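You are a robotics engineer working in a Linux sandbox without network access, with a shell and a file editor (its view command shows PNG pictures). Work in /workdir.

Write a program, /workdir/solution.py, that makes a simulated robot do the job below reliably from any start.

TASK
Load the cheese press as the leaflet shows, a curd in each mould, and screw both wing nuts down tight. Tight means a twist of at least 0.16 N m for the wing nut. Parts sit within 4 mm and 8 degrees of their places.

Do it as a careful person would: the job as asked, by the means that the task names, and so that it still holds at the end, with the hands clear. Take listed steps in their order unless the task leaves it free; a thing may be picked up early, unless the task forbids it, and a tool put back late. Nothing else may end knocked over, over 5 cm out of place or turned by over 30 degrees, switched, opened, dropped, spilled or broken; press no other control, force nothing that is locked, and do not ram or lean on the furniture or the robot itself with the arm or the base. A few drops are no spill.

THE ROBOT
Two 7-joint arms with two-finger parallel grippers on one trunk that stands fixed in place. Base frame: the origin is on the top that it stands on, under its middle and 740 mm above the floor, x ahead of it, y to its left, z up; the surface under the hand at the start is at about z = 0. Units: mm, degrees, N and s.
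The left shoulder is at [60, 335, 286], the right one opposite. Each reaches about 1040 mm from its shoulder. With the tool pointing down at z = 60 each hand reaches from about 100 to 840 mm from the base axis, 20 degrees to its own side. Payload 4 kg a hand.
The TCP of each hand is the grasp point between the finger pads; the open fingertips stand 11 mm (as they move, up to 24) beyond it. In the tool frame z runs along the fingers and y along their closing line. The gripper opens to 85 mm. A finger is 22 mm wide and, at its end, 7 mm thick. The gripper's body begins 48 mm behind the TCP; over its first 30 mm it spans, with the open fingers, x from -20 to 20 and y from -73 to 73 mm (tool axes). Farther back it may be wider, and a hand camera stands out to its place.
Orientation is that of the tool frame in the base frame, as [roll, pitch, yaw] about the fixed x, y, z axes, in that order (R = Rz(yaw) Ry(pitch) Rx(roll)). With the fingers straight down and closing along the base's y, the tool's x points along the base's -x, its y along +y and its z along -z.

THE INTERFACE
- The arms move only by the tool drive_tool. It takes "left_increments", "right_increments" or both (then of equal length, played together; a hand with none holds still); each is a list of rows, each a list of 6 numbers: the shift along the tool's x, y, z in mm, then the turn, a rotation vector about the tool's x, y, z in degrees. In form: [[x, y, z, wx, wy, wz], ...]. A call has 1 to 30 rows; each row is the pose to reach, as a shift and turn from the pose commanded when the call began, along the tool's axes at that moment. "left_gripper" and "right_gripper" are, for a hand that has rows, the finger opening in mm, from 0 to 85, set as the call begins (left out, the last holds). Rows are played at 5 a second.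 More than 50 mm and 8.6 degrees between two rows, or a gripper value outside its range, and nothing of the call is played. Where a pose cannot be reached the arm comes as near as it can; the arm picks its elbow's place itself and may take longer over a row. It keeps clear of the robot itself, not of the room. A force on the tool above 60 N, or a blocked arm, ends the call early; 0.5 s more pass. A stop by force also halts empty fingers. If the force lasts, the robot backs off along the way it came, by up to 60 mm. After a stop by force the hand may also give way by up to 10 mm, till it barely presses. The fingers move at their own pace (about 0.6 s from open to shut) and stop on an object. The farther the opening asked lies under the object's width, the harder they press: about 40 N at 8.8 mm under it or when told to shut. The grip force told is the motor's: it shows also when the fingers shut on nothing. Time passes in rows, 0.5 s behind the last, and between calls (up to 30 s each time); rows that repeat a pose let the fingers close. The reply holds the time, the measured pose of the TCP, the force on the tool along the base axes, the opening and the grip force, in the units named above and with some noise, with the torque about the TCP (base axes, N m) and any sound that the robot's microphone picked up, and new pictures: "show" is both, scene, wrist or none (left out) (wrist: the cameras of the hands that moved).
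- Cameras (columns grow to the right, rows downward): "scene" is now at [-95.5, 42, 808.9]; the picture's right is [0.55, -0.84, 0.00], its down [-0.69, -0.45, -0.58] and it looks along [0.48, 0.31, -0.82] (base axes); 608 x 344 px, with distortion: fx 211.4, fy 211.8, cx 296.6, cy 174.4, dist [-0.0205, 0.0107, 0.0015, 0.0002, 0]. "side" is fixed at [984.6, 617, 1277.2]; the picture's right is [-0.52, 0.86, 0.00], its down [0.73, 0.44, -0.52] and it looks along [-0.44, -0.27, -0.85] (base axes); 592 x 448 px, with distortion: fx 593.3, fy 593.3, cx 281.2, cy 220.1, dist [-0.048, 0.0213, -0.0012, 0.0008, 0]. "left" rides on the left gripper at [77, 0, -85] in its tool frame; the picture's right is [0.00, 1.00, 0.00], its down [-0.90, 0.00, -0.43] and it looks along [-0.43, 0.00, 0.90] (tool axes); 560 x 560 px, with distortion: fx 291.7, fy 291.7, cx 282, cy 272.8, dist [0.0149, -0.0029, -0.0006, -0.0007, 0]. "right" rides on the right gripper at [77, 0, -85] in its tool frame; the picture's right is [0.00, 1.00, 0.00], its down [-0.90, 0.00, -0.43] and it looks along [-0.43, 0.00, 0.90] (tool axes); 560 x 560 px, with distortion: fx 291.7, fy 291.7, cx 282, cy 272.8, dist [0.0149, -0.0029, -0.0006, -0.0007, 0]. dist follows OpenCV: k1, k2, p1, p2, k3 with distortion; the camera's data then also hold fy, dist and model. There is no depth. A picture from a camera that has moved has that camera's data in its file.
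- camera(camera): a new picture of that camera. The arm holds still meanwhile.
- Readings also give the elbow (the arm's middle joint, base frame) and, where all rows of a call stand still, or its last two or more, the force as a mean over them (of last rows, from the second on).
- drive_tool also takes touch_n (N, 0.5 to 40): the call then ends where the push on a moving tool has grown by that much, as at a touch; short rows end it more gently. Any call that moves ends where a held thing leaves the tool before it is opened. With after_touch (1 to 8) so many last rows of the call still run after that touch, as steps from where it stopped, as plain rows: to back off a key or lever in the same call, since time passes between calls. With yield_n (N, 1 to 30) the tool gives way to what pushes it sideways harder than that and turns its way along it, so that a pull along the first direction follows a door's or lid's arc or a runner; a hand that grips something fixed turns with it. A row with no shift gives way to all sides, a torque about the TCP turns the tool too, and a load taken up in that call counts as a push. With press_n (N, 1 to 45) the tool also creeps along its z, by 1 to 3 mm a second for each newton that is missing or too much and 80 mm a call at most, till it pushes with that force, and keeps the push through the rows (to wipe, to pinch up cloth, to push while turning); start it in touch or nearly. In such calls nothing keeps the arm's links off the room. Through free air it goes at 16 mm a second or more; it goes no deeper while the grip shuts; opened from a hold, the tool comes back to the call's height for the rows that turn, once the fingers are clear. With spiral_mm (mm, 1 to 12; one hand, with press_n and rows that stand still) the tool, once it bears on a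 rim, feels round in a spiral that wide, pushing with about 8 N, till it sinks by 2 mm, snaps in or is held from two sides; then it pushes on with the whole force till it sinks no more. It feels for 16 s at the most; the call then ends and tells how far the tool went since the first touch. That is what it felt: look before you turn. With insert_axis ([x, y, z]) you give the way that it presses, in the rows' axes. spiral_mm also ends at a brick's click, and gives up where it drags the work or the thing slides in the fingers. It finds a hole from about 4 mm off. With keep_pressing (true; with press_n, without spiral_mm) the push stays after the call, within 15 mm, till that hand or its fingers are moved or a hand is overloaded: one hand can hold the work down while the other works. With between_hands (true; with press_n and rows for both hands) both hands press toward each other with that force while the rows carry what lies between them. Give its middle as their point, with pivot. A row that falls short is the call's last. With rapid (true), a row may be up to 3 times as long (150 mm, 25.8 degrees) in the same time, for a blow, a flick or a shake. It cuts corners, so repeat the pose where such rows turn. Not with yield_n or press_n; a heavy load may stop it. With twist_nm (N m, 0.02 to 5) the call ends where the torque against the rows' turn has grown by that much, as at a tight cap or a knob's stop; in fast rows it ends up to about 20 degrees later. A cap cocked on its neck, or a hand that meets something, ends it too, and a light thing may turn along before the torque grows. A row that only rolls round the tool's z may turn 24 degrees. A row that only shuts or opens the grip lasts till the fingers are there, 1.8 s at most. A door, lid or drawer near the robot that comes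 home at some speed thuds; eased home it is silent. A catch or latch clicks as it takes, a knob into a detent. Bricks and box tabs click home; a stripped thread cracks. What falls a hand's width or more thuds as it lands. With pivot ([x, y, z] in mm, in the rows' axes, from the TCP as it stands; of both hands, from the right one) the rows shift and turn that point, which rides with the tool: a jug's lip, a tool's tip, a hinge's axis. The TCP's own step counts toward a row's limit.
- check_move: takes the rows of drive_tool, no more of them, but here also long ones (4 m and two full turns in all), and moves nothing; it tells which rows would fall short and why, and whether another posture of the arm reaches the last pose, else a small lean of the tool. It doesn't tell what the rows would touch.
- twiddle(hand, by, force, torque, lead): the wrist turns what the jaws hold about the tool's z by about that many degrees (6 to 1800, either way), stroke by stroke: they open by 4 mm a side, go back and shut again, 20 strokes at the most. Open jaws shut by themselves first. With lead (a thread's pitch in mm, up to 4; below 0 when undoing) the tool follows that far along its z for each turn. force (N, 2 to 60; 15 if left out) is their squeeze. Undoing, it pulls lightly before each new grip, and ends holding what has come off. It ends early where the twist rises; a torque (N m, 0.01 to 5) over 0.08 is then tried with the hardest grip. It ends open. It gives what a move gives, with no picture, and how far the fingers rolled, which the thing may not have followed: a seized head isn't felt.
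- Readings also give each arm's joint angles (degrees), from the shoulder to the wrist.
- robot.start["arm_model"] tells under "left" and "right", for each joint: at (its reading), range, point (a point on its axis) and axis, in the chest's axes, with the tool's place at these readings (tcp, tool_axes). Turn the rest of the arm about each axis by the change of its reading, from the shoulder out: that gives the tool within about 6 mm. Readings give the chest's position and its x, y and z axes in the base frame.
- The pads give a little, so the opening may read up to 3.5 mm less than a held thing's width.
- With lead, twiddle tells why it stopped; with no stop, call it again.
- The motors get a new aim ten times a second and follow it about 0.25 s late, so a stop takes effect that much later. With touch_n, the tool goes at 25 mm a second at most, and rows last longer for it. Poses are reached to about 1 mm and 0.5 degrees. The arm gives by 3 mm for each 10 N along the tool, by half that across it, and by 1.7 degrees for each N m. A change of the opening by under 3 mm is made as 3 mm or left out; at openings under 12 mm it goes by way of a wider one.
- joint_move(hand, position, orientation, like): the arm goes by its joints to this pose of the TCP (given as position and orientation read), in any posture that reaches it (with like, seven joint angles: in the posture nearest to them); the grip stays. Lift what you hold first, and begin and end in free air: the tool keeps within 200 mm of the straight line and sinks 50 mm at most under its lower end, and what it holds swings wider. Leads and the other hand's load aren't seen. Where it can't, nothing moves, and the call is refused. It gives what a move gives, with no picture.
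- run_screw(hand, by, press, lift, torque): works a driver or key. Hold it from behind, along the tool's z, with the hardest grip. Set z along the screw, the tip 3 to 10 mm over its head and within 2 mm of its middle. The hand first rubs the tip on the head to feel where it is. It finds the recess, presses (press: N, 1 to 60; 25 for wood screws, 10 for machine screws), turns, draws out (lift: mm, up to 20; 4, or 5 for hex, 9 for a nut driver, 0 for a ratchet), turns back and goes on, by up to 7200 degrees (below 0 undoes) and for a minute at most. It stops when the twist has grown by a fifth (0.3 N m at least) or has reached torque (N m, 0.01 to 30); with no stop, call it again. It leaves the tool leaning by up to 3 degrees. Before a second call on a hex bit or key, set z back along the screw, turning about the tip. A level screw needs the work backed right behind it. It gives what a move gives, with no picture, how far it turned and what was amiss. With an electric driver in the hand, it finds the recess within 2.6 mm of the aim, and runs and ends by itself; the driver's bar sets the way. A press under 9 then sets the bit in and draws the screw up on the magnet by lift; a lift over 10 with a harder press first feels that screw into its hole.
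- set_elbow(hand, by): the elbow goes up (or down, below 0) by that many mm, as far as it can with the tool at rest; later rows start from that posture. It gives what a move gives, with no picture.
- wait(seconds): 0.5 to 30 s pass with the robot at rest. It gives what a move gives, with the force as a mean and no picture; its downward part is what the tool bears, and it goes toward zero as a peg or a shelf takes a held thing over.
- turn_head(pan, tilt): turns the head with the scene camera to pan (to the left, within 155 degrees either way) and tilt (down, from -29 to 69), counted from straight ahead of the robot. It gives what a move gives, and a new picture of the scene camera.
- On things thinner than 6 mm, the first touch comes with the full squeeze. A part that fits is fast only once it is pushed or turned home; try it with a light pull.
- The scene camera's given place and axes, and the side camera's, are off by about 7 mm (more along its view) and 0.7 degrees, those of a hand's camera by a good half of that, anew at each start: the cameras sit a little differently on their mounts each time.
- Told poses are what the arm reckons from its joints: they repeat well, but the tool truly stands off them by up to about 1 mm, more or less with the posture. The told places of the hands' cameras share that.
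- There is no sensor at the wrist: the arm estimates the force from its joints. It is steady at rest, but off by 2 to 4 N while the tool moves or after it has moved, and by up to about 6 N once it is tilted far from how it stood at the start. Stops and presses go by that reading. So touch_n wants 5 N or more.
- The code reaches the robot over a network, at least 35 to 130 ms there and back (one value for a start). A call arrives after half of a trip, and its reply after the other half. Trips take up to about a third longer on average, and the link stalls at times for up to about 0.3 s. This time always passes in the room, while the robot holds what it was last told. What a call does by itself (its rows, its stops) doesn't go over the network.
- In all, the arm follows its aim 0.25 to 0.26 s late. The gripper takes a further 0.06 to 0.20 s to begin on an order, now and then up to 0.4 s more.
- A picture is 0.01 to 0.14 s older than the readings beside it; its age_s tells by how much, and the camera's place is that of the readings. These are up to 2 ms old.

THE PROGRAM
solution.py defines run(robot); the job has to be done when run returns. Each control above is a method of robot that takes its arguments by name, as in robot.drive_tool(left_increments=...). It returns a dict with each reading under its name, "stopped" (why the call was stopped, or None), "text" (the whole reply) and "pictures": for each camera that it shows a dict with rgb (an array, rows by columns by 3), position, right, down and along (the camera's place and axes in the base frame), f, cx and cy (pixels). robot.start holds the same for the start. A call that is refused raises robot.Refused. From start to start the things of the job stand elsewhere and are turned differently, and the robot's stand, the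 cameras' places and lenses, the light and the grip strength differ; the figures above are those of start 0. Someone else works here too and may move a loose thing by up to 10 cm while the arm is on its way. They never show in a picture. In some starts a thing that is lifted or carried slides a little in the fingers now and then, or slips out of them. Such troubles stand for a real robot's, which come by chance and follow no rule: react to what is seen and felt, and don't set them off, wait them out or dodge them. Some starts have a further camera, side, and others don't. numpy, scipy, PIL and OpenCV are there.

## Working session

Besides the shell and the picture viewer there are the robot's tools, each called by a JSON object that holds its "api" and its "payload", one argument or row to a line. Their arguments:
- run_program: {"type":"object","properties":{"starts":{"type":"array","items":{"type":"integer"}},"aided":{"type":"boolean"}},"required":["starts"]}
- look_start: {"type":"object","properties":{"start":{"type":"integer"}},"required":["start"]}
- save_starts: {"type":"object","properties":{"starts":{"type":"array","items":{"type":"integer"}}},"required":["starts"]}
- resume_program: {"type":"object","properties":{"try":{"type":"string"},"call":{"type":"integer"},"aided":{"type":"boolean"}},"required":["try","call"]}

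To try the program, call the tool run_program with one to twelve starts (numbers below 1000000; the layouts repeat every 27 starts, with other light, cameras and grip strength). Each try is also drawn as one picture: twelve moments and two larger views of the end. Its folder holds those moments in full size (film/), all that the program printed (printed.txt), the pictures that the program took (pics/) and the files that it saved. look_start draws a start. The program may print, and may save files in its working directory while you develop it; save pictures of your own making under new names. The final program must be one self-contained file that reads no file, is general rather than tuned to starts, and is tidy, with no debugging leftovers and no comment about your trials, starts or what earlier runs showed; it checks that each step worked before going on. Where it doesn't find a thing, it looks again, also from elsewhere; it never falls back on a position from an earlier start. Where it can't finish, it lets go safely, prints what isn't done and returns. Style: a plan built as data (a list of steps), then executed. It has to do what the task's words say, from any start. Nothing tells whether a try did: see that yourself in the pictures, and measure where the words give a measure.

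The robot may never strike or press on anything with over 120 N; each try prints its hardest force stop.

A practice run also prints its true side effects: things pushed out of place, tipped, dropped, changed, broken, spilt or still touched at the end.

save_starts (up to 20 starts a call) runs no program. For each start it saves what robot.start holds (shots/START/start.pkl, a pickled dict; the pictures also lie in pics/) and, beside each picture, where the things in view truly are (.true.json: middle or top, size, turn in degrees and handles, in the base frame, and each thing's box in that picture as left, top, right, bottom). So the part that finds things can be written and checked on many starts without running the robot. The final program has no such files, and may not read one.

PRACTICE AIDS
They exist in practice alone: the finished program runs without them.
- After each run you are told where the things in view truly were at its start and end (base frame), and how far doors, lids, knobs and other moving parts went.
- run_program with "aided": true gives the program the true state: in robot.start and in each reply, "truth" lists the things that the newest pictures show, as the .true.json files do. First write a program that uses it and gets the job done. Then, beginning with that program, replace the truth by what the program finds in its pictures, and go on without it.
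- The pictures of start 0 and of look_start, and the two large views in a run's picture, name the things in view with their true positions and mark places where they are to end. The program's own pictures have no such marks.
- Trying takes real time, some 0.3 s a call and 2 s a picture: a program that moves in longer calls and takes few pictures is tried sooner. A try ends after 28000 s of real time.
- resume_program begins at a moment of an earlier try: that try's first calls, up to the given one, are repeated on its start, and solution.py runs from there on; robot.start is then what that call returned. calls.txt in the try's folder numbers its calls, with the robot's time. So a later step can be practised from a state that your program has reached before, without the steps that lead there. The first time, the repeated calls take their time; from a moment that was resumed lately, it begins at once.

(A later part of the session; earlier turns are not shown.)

{"api": "run_program", "payload": {
  "starts": [2047,2048,2049,2050,2051,2052,2053,2054,2055,2056]
}}

```text
start 2047: the program ran to its end; ended at 1226 s after 716 calls; force stops 0; side effects: none; picture: runs/052_start2047/film.png
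truly, at the start (base frame, mm): cheese press base middle [248.0, -103.0, 109.0], turned -83.0 degrees; whey tray middle [212.0, 154.0, 10.0], turned -168.0 degrees; pressing bar middle [324.0, -476.0, 10.0], turned 99.0 degrees; cheese mould middle [237.0, 276.0, 35.0], turned 148.0 degrees; fresh curd middle [478.0, 322.0, 27.0], turned -73.0 degrees; cheese follower middle [489.0, 55.0, 22.0], turned -165.0 degrees; coil spring middle [413.0, -163.0, 20.0], turned 122.0 degrees; thick washer middle [413.0, -396.0, 12.0], turned 148.0 degrees; cheese mould middle [364.0, 352.0, 35.0], turned 84.0 degrees; fresh curd middle [580.0, 136.0, 27.0], turned -60.0 degrees; cheese follower middle [412.0, -11.0, 22.0], turned 68.0 degrees; coil spring middle [509.0, -571.0, 20.0], turned 86.0 degrees; thick washer middle [366.0, -284.0, 4.0], turned 71.0 degrees; wing nut middle [488.0, -229.0, 10.0], turned -111.0 degrees; wing nut middle [210.0, -341.0, 10.0], turned 54.0 degrees; slate board middle [438.0, 184.0, 4.0], turned -79.0 degrees
truly, at the end (base frame, mm): cheese press base middle [247.0, -103.0, 109.0], turned -83.0 degrees; whey tray middle [247.0, -104.0, 45.0], turned -83.0 degrees; pressing bar middle [248.0, -103.0, 151.0], turned 97.0 degrees; cheese mould middle [252.0, -144.0, 74.0], turned 18.0 degrees; cheese follower middle [242.0, -63.0, 119.0], turned -151.0 degrees; coil spring middle [260.0, -215.0, 181.0], turned 120.0 degrees; thick washer middle [233.0, 9.0, 205.0], turned -138.0 degrees; cheese mould middle [242.0, -63.0, 74.0], turned 18.0 degrees; fresh curd middle [251.0, -143.0, 70.0], turned -108.0 degrees; cheese follower middle [252.0, -144.0, 119.0], turned 69.0 degrees; coil spring middle [235.0, 8.0, 181.0], turned -170.0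 degrees; thick washer middle [260.0, -213.0, 205.0], turned 66.0 degrees; wing nut middle [260.0, -214.0, 221.0], turned -70.0 degrees; wing nut middle [234.0, 9.0, 221.0], turned 10.0 degrees; peg board middle [402.0, -429.0, 12.0], turned -70.0 degrees
fit the second follower: it slipped out of the fingers
The press is loaded and both wing nuts are tight.

start 2048: the program ran to its end; ended at 1348 s after 778 calls; force stops 0; side effects: none; picture: runs/052_start2048/film.png
truly, at the start (base frame, mm): cheese press base middle [257.0, -141.0, 109.0], turned -68.0 degrees; whey tray middle [221.0, 122.0, 10.0], turned 46.0 degrees; pressing bar middle [247.0, -472.0, 10.0], turned -100.0 degrees; cheese mould middle [329.0, 363.0, 35.0], turned -68.0 degrees; fresh curd middle [560.0, 92.0, 27.0], turned 179.0 degrees; cheese follower middle [551.0, 207.0, 22.0], turned -118.0 degrees; coil spring middle [479.0, -320.0, 20.0], turned -82.0 degrees; thick washer middle [440.0, -248.0, 4.0], turned -150.0 degrees; cheese mould middle [247.0, 323.0, 35.0], turned 175.0 degrees; fresh curd middle [478.0, -82.0, 27.0], turned -83.0 degrees; cheese follower middle [591.0, -55.0, 22.0], turned 135.0 degrees; coil spring middle [315.0, -324.0, 20.0], turned 149.0 degrees; thick washer middle [508.0, -588.0, 4.0], turned 39.0 degrees; wing nut middle [457.0, -375.0, 10.0], turned 17.0 degrees; wing nut middle [476.0, -484.0, 10.0], turned -53.0 degrees; peg board middle [397.0, -451.0, 12.0], turned -81.0 degrees
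truly, at the end (base frame, mm): cheese press base middle [258.0, -140.0, 109.0], turned -68.0 degrees; whey tray middle [259.0, -139.0, 45.0], turned 112.0 degrees; pressing bar middle [259.0, -139.0, 151.0], turned -68.0 degrees; cheese mould middle [274.0, -175.0, 74.0], turned -73.0 degrees; fresh curd middle [244.0, -101.0, 70.0], turned 144.0 degrees; cheese follower middle [244.0, -102.0, 119.0], turned -171.0 degrees; coil spring middle [301.0, -244.0, 181.0], turned -69.0 degrees; thick washer middle [301.0, -244.0, 205.0], turned -157.0 degrees; cheese mould middle [245.0, -102.0, 74.0], turned 178.0 degrees; fresh curd middle [275.0, -175.0, 70.0], turned -80.0 degrees; cheese follower middle [274.0, -175.0, 119.0], turned 104.0 degrees; coil spring middle [217.0, -35.0, 181.0], turned -155.0 degrees; thick washer middle [216.0, -36.0, 205.0], turned 127.0 degrees; wing nut middle [300.0, -244.0, 221.0], turned 86.0 degrees; wing nut middle [217.0, -36.0, 221.0], turned 5.0 degrees; peg board middle [397.0, -451.0, 12.0], turned -81.0 degrees
fit the second curd: the curd is not where it was
The press is loaded and both wing nuts are tight.

start 2049: the program ran to its end; ended at 1325 s after 781 calls; force stops 0; side effects: none; picture: runs/052_start2049/film.png
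truly, at the start (base frame, mm): cheese press base middle [276.0, -172.0, 109.0], turned -93.0 degrees; whey tray middle [126.0, 150.0, 10.0], turned -134.0 degrees; pressing bar middle [71.0, -440.0, 10.0], turned -15.0 degrees; cheese mould middle [438.0, 332.0, 35.0], turned -179.0 degrees; fresh curd middle [465.0, -21.0, 35.0], turned 133.0 degrees; cheese follower middle [28.0, -126.0, 22.0], turned 51.0 degrees; coil spring middle [323.0, -511.0, 28.0], turned -34.0 degrees; thick washer middle [413.0, -490.0, 4.0], turned 96.0 degrees; cheese mould middle [301.0, 42.0, 35.0], turned 124.0 degrees; fresh curd middle [407.0, -122.0, 27.0], turned 8.0 degrees; cheese follower middle [544.0, -134.0, 22.0], turned -117.0 degrees; coil spring middle [387.0, -353.0, 20.0], turned -85.0 degrees; thick washer middle [392.0, -584.0, 4.0], turned 66.0 degrees; wing nut middle [102.0, -195.0, 10.0], turned -53.0 degrees; wing nut middle [389.0, -251.0, 10.0], turned -70.0 degrees; leaflet middle [543.0, -462.0, 133.0], turned -90.0 degrees
truly, at the end (base frame, mm): cheese press base middle [276.0, -172.0, 109.0], turned -93.0 degrees; whey tray middle [277.0, -173.0, 45.0], turned -93.0 degrees; pressing bar middle [276.0, -173.0, 151.0], turned 87.0 degrees; cheese mould middle [279.0, -134.0, 74.0], turned 100.0 degrees; fresh curd middle [279.0, -133.0, 70.0], turned 138.0 degrees; cheese follower middle [279.0, -134.0, 119.0], turned 98.0 degrees; coil spring middle [283.0, -61.0, 181.0], turned 53.0 degrees; thick washer middle [270.0, -284.0, 205.0], turned 129.0 degrees; cheese mould middle [275.0, -214.0, 74.0], turned 107.0 degrees; fresh curd middle [276.0, -213.0, 70.0], turned -9.0 degrees; cheese follower middle [275.0, -214.0, 119.0], turned -103.0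 degrees; coil spring middle [271.0, -284.0, 181.0], turned -61.0 degrees; thick washer middle [282.0, -60.0, 205.0], turned 159.0 degrees; wing nut middle [282.0, -60.0, 221.0], turned -60.0 degrees; wing nut middle [270.0, -284.0, 221.0], turned -90.0 degrees; peg board middle [299.0, -454.0, 12.0], turned -88.0 degrees
fit the second mould: stopped in row 5 (left hand): the held thing left the tool; the commanded pose is now the measured one
fit the first washer: stopped in row 12 (right hand): the held thing left the tool; the commanded pose is now the measured one
The press is loaded and both wing nuts are tight.

start 2050: the program ran to its end; ended at 1181 s after 699 calls; force stops 0; side effects: none; picture: runs/052_start2050/film.png
truly, at the start (base frame, mm): cheese press base middle [316.0, 83.0, 109.0], turned 16.0 degrees; whey tray middle [215.0, 314.0, 10.0], turned -53.0 degrees; pressing bar middle [312.0, -327.0, 10.0], turned -81.0 degrees; cheese mould middle [255.0, 549.0, 35.0], turned -79.0 degrees; fresh curd middle [489.0, 396.0, 27.0], turned 135.0 degrees; cheese follower middle [504.0, 258.0, 22.0], turned -109.0 degrees; coil spring middle [456.0, -6.0, 20.0], turned 90.0 degrees; thick washer middle [400.0, -175.0, 4.0], turned 117.0 degrees; cheese mould middle [37.0, 154.0, 35.0], turned -27.0 degrees; fresh curd middle [374.0, 466.0, 27.0], turned 145.0 degrees; cheese follower middle [96.0, -41.0, 22.0], turned 96.0 degrees; coil spring middle [216.0, -53.0, 20.0], turned 133.0 degrees; thick washer middle [459.0, -307.0, 4.0], turned 63.0 degrees; wing nut middle [568.0, 31.0, 10.0], turned -156.0 degrees; wing nut middle [67.0, -187.0, 10.0], turned 42.0 degrees; slate board middle [364.0, 333.0, 4.0], turned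 -75.0 degrees
truly, at the end (base frame, mm): cheese press base middle [316.0, 84.0, 109.0], turned 16.0 degrees; whey tray middle [315.0, 83.0, 45.0], turned 16.0 degrees; pressing bar middle [317.0, 83.0, 151.0], turned 16.0 degrees; cheese mould middle [354.0, 95.0, 74.0], turned -159.0 degrees; fresh curd middle [355.0, 95.0, 70.0], turned 84.0 degrees; cheese follower middle [354.0, 95.0, 119.0], turned -135.0 degrees; coil spring middle [424.0, 114.0, 181.0], turned 104.0 degrees; thick washer middle [209.0, 52.0, 205.0], turned 112.0 degrees; cheese mould middle [278.0, 72.0, 74.0], turned -49.0 degrees; fresh curd middle [278.0, 73.0, 70.0], turned 62.0 degrees; cheese follower middle [278.0, 72.0, 119.0], turned 81.0 degrees; coil spring middle [209.0, 52.0, 181.0], turned 136.0 degrees; thick washer middle [423.0, 115.0, 205.0], turned 115.0 degrees; wing nut middle [209.0, 52.0, 221.0], turned -171.0 degrees; wing nut middle [424.0, 115.0, 221.0], turned -140.0 degrees; slate board middle [364.0, 333.0, 4.0], turned -75.0 degrees
The press is loaded and both wing nuts are tight.

start 2051: the program ran to its end; ended at 1186 s after 702 calls; force stops 0; side effects: none; picture: runs/052_start2051/film.png
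truly, at the start (base frame, mm): cheese press base middle [349.0, -248.0, 109.0], turned 166.0 degrees; whey tray middle [125.0, -188.0, 10.0], turned -124.0 degrees; pressing bar middle [655.0, -411.0, 10.0], turned -35.0 degrees; cheese mould middle [107.0, 83.0, 35.0], turned 39.0 degrees; fresh curd middle [74.0, 204.0, 27.0], turned 42.0 degrees; cheese follower middle [361.0, 216.0, 22.0], turned -63.0 degrees; coil spring middle [586.0, -156.0, 20.0], turned -42.0 degrees; thick washer middle [828.0, -341.0, 4.0], turned -164.0 degrees; cheese mould middle [531.0, 39.0, 35.0], turned 98.0 degrees; fresh curd middle [18.0, -113.0, 27.0], turned 41.0 degrees; cheese follower middle [430.0, -8.0, 22.0], turned 126.0 degrees; coil spring middle [638.0, -153.0, 20.0], turned 132.0 degrees; thick washer middle [686.0, -179.0, 4.0], turned 124.0 degrees; wing nut middle [380.0, -70.0, 10.0], turned 144.0 degrees; wing nut middle [571.0, -429.0, 10.0], turned -118.0 degrees; peg board middle [667.0, -320.0, 12.0], turned -35.0 degrees
truly, at the end (base frame, mm): cheese press base middle [349.0, -247.0, 109.0], turned 166.0 degrees; whey tray middle [349.0, -247.0, 45.0], turned -14.0 degrees; pressing bar middle [349.0, -247.0, 151.0], turned -14.0 degrees; cheese mould middle [310.0, -237.0, 74.0], turned -12.0 degrees; fresh curd middle [388.0, -254.0, 70.0], turned -42.0 degrees; cheese follower middle [310.0, -237.0, 119.0], turned -103.0 degrees; coil spring middle [457.0, -274.0, 181.0], turned -51.0 degrees; thick washer middle [241.0, -220.0, 205.0], turned -169.0 degrees; cheese mould middle [388.0, -255.0, 74.0], turned 71.0 degrees; fresh curd middle [310.0, -237.0, 70.0], turned 75.0 degrees; cheese follower middle [388.0, -255.0, 119.0], turned 94.0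 degrees; coil spring middle [241.0, -219.0, 181.0], turned 145.0 degrees; thick washer middle [458.0, -273.0, 205.0], turned 123.0 degrees; wing nut middle [458.0, -274.0, 221.0], turned 80.0 degrees; wing nut middle [240.0, -220.0, 221.0], turned -80.0 degrees
The press is loaded and both wing nuts are tight.

start 2052: the program ran to its end; ended at 1187 s after 703 calls; force stops 0; side effects: none; picture: runs/052_start2052/film.png
truly, at the start (base frame, mm): cheese press base middle [289.0, 248.0, 109.0], turned -82.0 degrees; whey tray middle [184.0, 608.0, 10.0], turned 105.0 degrees; pressing bar middle [280.0, -46.0, 10.0], turned -79.0 degrees; cheese mould middle [161.0, 226.0, 35.0], turned -164.0 degrees; fresh curd middle [296.0, 631.0, 27.0], turned -3.0 degrees; cheese follower middle [558.0, 432.0, 22.0], turned -135.0 degrees; coil spring middle [374.0, 78.0, 20.0], turned 10.0 degrees; thick washer middle [429.0, 92.0, 4.0], turned 111.0 degrees; cheese mould middle [371.0, 733.0, 35.0], turned 138.0 degrees; fresh curd middle [581.0, 591.0, 27.0], turned -85.0 degrees; cheese follower middle [447.0, 259.0, 22.0], turned 43.0 degrees; coil spring middle [381.0, 343.0, 20.0], turned -25.0 degrees; thick washer middle [120.0, 140.0, 4.0], turned 52.0 degrees; wing nut middle [108.0, 36.0, 10.0], turned -127.0 degrees; wing nut middle [374.0, -210.0, 10.0], turned 133.0 degrees; peg board middle [363.0, -59.0, 12.0], turned -81.0 degrees
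truly, at the end (base frame, mm): cheese press base middle [288.0, 248.0, 109.0], turned -82.0 degrees; whey tray middle [287.0, 247.0, 45.0], turned -82.0 degrees; pressing bar middle [288.0, 248.0, 151.0], turned -82.0 degrees; cheese mould middle [281.0, 287.0, 74.0], turned 171.0 degrees; fresh curd middle [282.0, 286.0, 70.0], turned -56.0 degrees; cheese follower middle [292.0, 208.0, 119.0], turned -173.0 degrees; coil spring middle [303.0, 137.0, 181.0], turned 16.0 degrees; thick washer middle [303.0, 137.0, 205.0], turned 115.0 degrees; cheese mould middle [292.0, 208.0, 74.0], turned 67.0 degrees; fresh curd middle [293.0, 208.0, 70.0], turned -136.0 degrees; cheese follower middle [281.0, 288.0, 119.0], turned 58.0 degrees; coil spring middle [273.0, 359.0, 181.0], turned -30.0 degrees; thick washer middle [273.0, 359.0, 205.0], turned 14.0 degrees; wing nut middle [273.0, 359.0, 221.0], turned -99.0 degrees; wing nut middle [303.0, 137.0, 221.0], turned 132.0 degrees; slate board middle [408.0, 560.0, 4.0], turned -81.0 degrees
The press is loaded and both wing nuts are tight.

start 2053: the program ran to its end; ended at 1522 s after 894 calls; force stops 0; side effects: none; picture: runs/052_start2053/film.png
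truly, at the start (base frame, mm): cheese press base middle [315.0, -86.0, 109.0], turned -99.0 degrees; whey tray middle [134.0, 163.0, 10.0], turned -109.0 degrees; pressing bar middle [226.0, -404.0, 10.0], turned -99.0 degrees; cheese mould middle [285.0, 444.0, 35.0], turned 37.0 degrees; fresh curd middle [413.0, 177.0, 27.0], turned -156.0 degrees; cheese follower middle [406.0, 434.0, 22.0], turned -20.0 degrees; coil spring middle [358.0, -315.0, 20.0], turned -120.0 degrees; thick washer middle [148.0, -190.0, 4.0], turned -13.0 degrees; cheese mould middle [456.0, -1.0, 35.0], turned 14.0 degrees; fresh curd middle [531.0, -89.0, 27.0], turned 27.0 degrees; cheese follower middle [613.0, 6.0, 22.0], turned 99.0 degrees; coil spring middle [276.0, -525.0, 9.0], turned -29.0 degrees; thick washer middle [162.0, -258.0, 4.0], turned 14.0 degrees; wing nut middle [419.0, -305.0, 10.0], turned -133.0 degrees; wing nut middle [419.0, -221.0, 10.0], turned -111.0 degrees; leaflet middle [562.0, -422.0, 133.0], turned -98.0 degrees
truly, at the end (base frame, mm): cheese press base middle [310.0, -82.0, 109.0], turned -101.0 degrees; whey tray middle [310.0, -82.0, 45.0], turned -101.0 degrees; pressing bar middle [311.0, -82.0, 151.0], turned -102.0 degrees; cheese mould middle [318.0, -42.0, 74.0], turned 134.0 degrees; fresh curd middle [320.0, -42.0, 70.0], turned -164.0 degrees; cheese follower middle [318.0, -42.0, 119.0], turned -97.0 degrees; coil spring middle [288.0, -192.0, 181.0], turned -134.0 degrees; thick washer middle [287.0, -191.0, 205.0], turned -13.0 degrees; cheese mould middle [303.0, -121.0, 74.0], turned -8.0 degrees; fresh curd middle [303.0, -120.0, 70.0], turned 38.0 degrees; cheese follower middle [303.0, -121.0, 119.0], turned 65.0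 degrees; coil spring middle [334.0, 28.0, 181.0], turned 112.0 degrees; thick washer middle [333.0, 28.0, 205.0], turned 54.0 degrees; wing nut middle [332.0, 28.0, 221.0], turned -59.0 degrees; wing nut middle [288.0, -191.0, 221.0], turned -79.0 degrees; peg board middle [300.0, -387.0, 12.0], turned -98.0 degrees
fit the first mould: the mould is not where it was
fit the second mould: stopped in row 5 (left hand): the held thing left the tool; the commanded pose is now the measured one
fit the second mould: stopped in row 12 (left hand): the held thing left the tool; the commanded pose is now the measured one
The press is loaded and both wing nuts are tight.

start 2054: the program ran to its end; ended at 1195 s after 688 calls; force stops 0; side effects: none; picture: runs/052_start2054/film.png
truly, at the start (base frame, mm): cheese press base middle [344.0, -106.0, 109.0], turned -179.0 degrees; whey tray middle [213.0, 117.0, 10.0], turned -154.0 degrees; pressing bar middle [263.0, -373.0, 10.0], turned -87.0 degrees; cheese mould middle [213.0, 497.0, 35.0], turned 67.0 degrees; fresh curd middle [524.0, 427.0, 27.0], turned -5.0 degrees; cheese follower middle [166.0, 281.0, 22.0], turned 78.0 degrees; coil spring middle [305.0, -250.0, 20.0], turned -173.0 degrees; thick washer middle [442.0, -278.0, 4.0], turned 115.0 degrees; cheese mould middle [668.0, 225.0, 35.0], turned -88.0 degrees; fresh curd middle [330.0, 381.0, 27.0], turned 74.0 degrees; cheese follower middle [285.0, 285.0, 22.0], turned -157.0 degrees; coil spring middle [405.0, -502.0, 20.0], turned -106.0 degrees; thick washer middle [325.0, -458.0, 4.0], turned 104.0 degrees; wing nut middle [466.0, -209.0, 10.0], turned -6.0 degrees; wing nut middle [464.0, -359.0, 10.0], turned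 120.0 degrees; peg board middle [374.0, -327.0, 12.0], turned -86.0 degrees
truly, at the end (base frame, mm): cheese press base middle [347.0, -103.0, 109.0], turned -180.0 degrees; whey tray middle [348.0, -103.0, 45.0], turned -180.0 degrees; pressing bar middle [347.0, -102.0, 151.0], turned 0.0 degrees; cheese mould middle [388.0, -101.0, 74.0], turned -109.0 degrees; fresh curd middle [308.0, -101.0, 70.0], turned -81.0 degrees; cheese follower middle [388.0, -101.0, 119.0], turned 42.0 degrees; coil spring middle [235.0, -103.0, 181.0], turned -178.0 degrees; thick washer middle [235.0, -104.0, 205.0], turned 99.0 degrees; cheese mould middle [308.0, -102.0, 74.0], turned -140.0 degrees; fresh curd middle [388.0, -100.0, 70.0], turned 13.0 degrees; cheese follower middle [308.0, -102.0, 119.0], turned 177.0 degrees; coil spring middle [460.0, -101.0, 181.0], turned -55.0 degrees; thick washer middle [459.0, -101.0, 205.0], turned 172.0 degrees; wing nut middle [235.0, -104.0, 221.0], turned 3.0 degrees; wing nut middle [459.0, -102.0, 221.0], turned -156.0 degrees; peg board middle [374.0, -327.0, 12.0], turned -86.0 degrees
The press is loaded and both wing nuts are tight.

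start 2055: the program ran to its end; ended at 1150 s after 703 calls; force stops 0; side effects: none; picture: runs/052_start2055/film.png
truly, at the start (base frame, mm): cheese press base middle [318.0, 122.0, 109.0], turned 77.0 degrees; whey tray middle [281.0, 419.0, 10.0], turned -92.0 degrees; pressing bar middle [254.0, -272.0, 10.0], turned 85.0 degrees; cheese mould middle [322.0, 632.0, 35.0], turned -84.0 degrees; fresh curd middle [161.0, 350.0, 27.0], turned 154.0 degrees; cheese follower middle [514.0, 206.0, 22.0], turned 15.0 degrees; coil spring middle [120.0, -111.0, 20.0], turned -51.0 degrees; thick washer middle [57.0, -92.0, 4.0], turned 3.0 degrees; cheese mould middle [387.0, 482.0, 35.0], turned -109.0 degrees; fresh curd middle [591.0, 444.0, 27.0], turned -145.0 degrees; cheese follower middle [381.0, 367.0, 22.0], turned -68.0 degrees; coil spring middle [400.0, -290.0, 20.0], turned -137.0 degrees; thick washer middle [88.0, -7.0, 4.0], turned -122.0 degrees; wing nut middle [457.0, 119.0, 10.0], turned 62.0 degrees; wing nut middle [248.0, -72.0, 10.0], turned -101.0 degrees; slate board middle [486.0, 433.0, 4.0], turned -90.0 degrees
truly, at the end (base frame, mm): cheese press base middle [316.0, 122.0, 109.0], turned 76.0 degrees; whey tray middle [317.0, 120.0, 45.0], turned -104.0 degrees; pressing bar middle [316.0, 121.0, 151.0], turned 76.0 degrees; cheese mould middle [327.0, 160.0, 74.0], turned -169.0 degrees; fresh curd middle [326.0, 161.0, 70.0], turned 129.0 degrees; cheese follower middle [308.0, 82.0, 119.0], turned -12.0 degrees; coil spring middle [343.0, 230.0, 181.0], turned 15.0 degrees; thick washer middle [342.0, 230.0, 205.0], turned 86.0 degrees; cheese mould middle [308.0, 82.0, 74.0], turned 176.0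 degrees; fresh curd middle [307.0, 82.0, 70.0], turned 157.0 degrees; cheese follower middle [327.0, 160.0, 119.0], turned -103.0 degrees; coil spring middle [290.0, 13.0, 181.0], turned -133.0 degrees; thick washer middle [290.0, 13.0, 205.0], turned -148.0 degrees; wing nut middle [342.0, 230.0, 221.0], turned 49.0 degrees; wing nut middle [290.0, 13.0, 221.0], turned 9.0 degrees; slate board middle [486.0, 433.0, 4.0], turned -90.0 degrees
The press is loaded and both wing nuts are tight.

start 2056: the program ran to its end; ended at 1352 s after 751 calls; force stops 0; side effects: none; picture: runs/052_start2056/film.png
truly, at the start (base frame, mm): cheese press base middle [285.0, 55.0, 109.0], turned -101.0 degrees; whey tray middle [283.0, 457.0, 10.0], turned 81.0 degrees; pressing bar middle [31.0, -127.0, 10.0], turned 178.0 degrees; cheese mould middle [429.0, 431.0, 35.0], turned 39.0 degrees; fresh curd middle [466.0, 105.0, 27.0], turned -57.0 degrees; cheese follower middle [572.0, 59.0, 22.0], turned 172.0 degrees; coil spring middle [167.0, 58.0, 20.0], turned -8.0 degrees; thick washer middle [289.0, -423.0, 4.0], turned 92.0 degrees; cheese mould middle [370.0, 272.0, 35.0], turned -105.0 degrees; fresh curd middle [281.0, 308.0, 27.0], turned 42.0 degrees; cheese follower middle [432.0, -8.0, 22.0], turned 139.0 degrees; coil spring middle [292.0, -274.0, 20.0], turned 33.0 degrees; thick washer middle [250.0, -210.0, 8.0], turned -119.0 degrees; wing nut middle [367.0, -95.0, 10.0], turned -111.0 degrees; wing nut middle [329.0, -160.0, 10.0], turned 39.0 degrees; slate board middle [506.0, 308.0, 4.0], turned -103.0 degrees
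truly, at the end (base frame, mm): cheese press base middle [286.0, 54.0, 109.0], turned -101.0 degrees; whey tray middle [286.0, 54.0, 45.0], turned 79.0 degrees; pressing bar middle [286.0, 55.0, 151.0], turned -101.0 degrees; cheese mould middle [294.0, 94.0, 74.0], turned -26.0 degrees; fresh curd middle [280.0, 16.0, 70.0], turned -82.0 degrees; cheese follower middle [294.0, 94.0, 119.0], turned -163.0 degrees; coil spring middle [308.0, 164.0, 181.0], turned -13.0 degrees; thick washer middle [307.0, 164.0, 205.0], turned 114.0 degrees; cheese mould middle [280.0, 15.0, 74.0], turned -122.0 degrees; fresh curd middle [294.0, 93.0, 70.0], turned 29.0 degrees; cheese follower middle [280.0, 15.0, 119.0], turned 155.0 degrees; coil spring middle [263.0, -56.0, 181.0], turned 35.0 degrees; thick washer middle [264.0, -56.0, 205.0], turned -112.0 degrees; wing nut middle [307.0, 164.0, 221.0], turned -48.0 degrees; wing nut middle [264.0, -56.0, 221.0], turned -58.0 degrees; leaflet middle [479.0, -314.0, 133.0], turned -99.0 degrees
fit the second mould: the mould is not where it was
The press is loaded and both wing nuts are tight.
```

```bash
cd /workdir && cmp solution.py final_052.py && echo same && wc solution.py && ls runs/052_start2047 runs/052_start2047/pics | head -120 && cat runs/052_start2047/printed.txt | head -60
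```

```text
same
  2427  15025 125663 solution.py
runs/052_start2047:
calls.txt
film
film.png
pics
printed.txt
solution.py

runs/052_start2047/pics:
000_left.json
000_left.png
000_right.json
000_right.png
000_scene.json
000_scene.png
000_side.json
000_side.png
007_scene.json
007_scene.png
009_left.json
009_left.png
011_left.json
011_left.png
014_left.json
014_left.png
016_left.json
016_left.png
018_left.json
018_left.png
021_left.json
021_left.png
023_left.json
023_left.png
026_left.json
026_left.png
028_left.json
028_left.png
031_left.json
031_left.png
036_right.json
036_right.png
038_right.json
038_right.png
041_right.json
041_right.png
043_right.json
043_right.png
046_right.json
046_right.png
048_right.json
048_right.png
051_right.json
051_right.png
053_right.json
053_right.png
056_right.json
056_right.png
058_right.json
058_right.png
061_right.json
061_right.png
063_right.json
063_right.png
072_right.json
072_right.png
074_right.json
074_right.png
092_right.json
092_right.png
103_right.json
103_right.png
108_right.json
108_right.png
110_right.json
110_right.png
126_right.json
126_right.png
139_right.json
139_right.png
146_left.json
146_left.png
148_left.json
148_left.png
160_left.json
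160_left.png
173_left.json
173_left.png
177_left.json
177_left.png
179_left.json
179_left.png
195_left.json
195_left.png
198_left.json
198_left.png
205_left.json
205_left.png
210_left.json
210_left.png
212_left.json
212_left.png
230_left.json
230_left.png
240_left.json
240_left.png
250_right.json
250_right.png
252_right.json
252_right.png
264_right.json
264_right.png
272_right.json
272_right.png
280_left.json
280_left.png
282_left.json
282_left.png
298_left.json
298_left.png
302_left.json
fit the second follower: it slipped out of the fingers
The press is loaded and both wing nuts are tight.
```

```bash
cd /workdir && cat mont.py; ls runs/052_start2047/pics/*.png | xargs -n1 basename | tr '\n' ' '; echo; grep -n "gripper" runs/052_start2047/calls.txt | cut -c1-60 | head -5; sed -n 1,3p runs/052_start2047/calls.txt | cut -c1-300
```

```text
import sys,cv2,numpy as np
out=sys.argv[1];cols=int(sys.argv[2]);sc=float(sys.argv[3]);fs=sys.argv[4:]
ims=[cv2.imread(f) for f in fs]
ims=[cv2.resize(i,None,fx=sc,fy=sc,interpolation=cv2.INTER_CUBIC if sc>1 else cv2.INTER_AREA) for i in ims]
h=max(i.shape[0] for i in ims);w=max(i.shape[1] for i in ims)
rows=(len(ims)+cols-1)//cols
M=np.zeros((rows*h,cols*w,3),np.uint8)
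for k,i in enumerate(ims):
    M[k//cols*h:k//cols*h+i.shape[0],k%cols*w:k%cols*w+i.shape[1]]=i
    cv2.putText(M,'/'.join(fs[k].split('/')[-3::2])[-30:],(k%cols*w+2,k//cols*h+12),0,0.45,(0,255,255),1)
cv2.imwrite(out,M)
000_left.png 000_right.png 000_scene.png 000_side.png 007_scene.png 009_left.png 011_left.png 014_left.png 016_left.png 018_left.png 021_left.png 023_left.png 026_left.png 028_left.png 031_left.png 036_right.png 038_right.png 041_right.png 043_right.png 046_right.png 048_right.png 051_right.png 053_right.png 056_right.png 058_right.png 061_right.png 063_right.png 072_right.png 074_right.png 092_right.png 103_right.png 108_right.png 110_right.png 126_right.png 139_right.png 146_left.png 148_left.png 160_left.png 173_left.png 177_left.png 179_left.png 195_left.png 198_left.png 205_left.png 210_left.png 212_left.png 230_left.png 240_left.png 250_right.png 252_right.png 264_right.png 272_right.png 280_left.png 282_left.png 298_left.png 302_left.png 306_left.png 315_right.png 317_right.png 328_right.png 334_right.png 338_right.png 340_right.png 352_right.png 364_right.png 369_right.png 370_right.png 379_left.png 381_left.png 393_left.png 395_left.png 400_left.png 409_right.png 411_right.png 426_right.png 435_right.png 445_left.png 447_left.png 461_left.png 470_left.png 479_right.png 481_right.png 491_right.png 497_right.png 507_left.png 509_left.png 536_right.png 538_right.png 552_right.png 567_right.png 640_right.png 642_right.png 667_left.png 669_left.png 683_left.png 685_left.png 700_left.png 
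1 1.4 s drive_tool
2 7.7 s joint_move
3 8.9 s drive_tool
```

```bash
cd /workdir/runs/052_start2047/pics && python3 /workdir/mont.py /tmp/m.png 4 0.6 103_right.png 126_right.png 139_right.png 160_left.png 173_left.png 195_left.png 205_left.png 230_left.png 240_left.png 264_right.png 272_right.png 298_left.png
```

```text
(no output)
```

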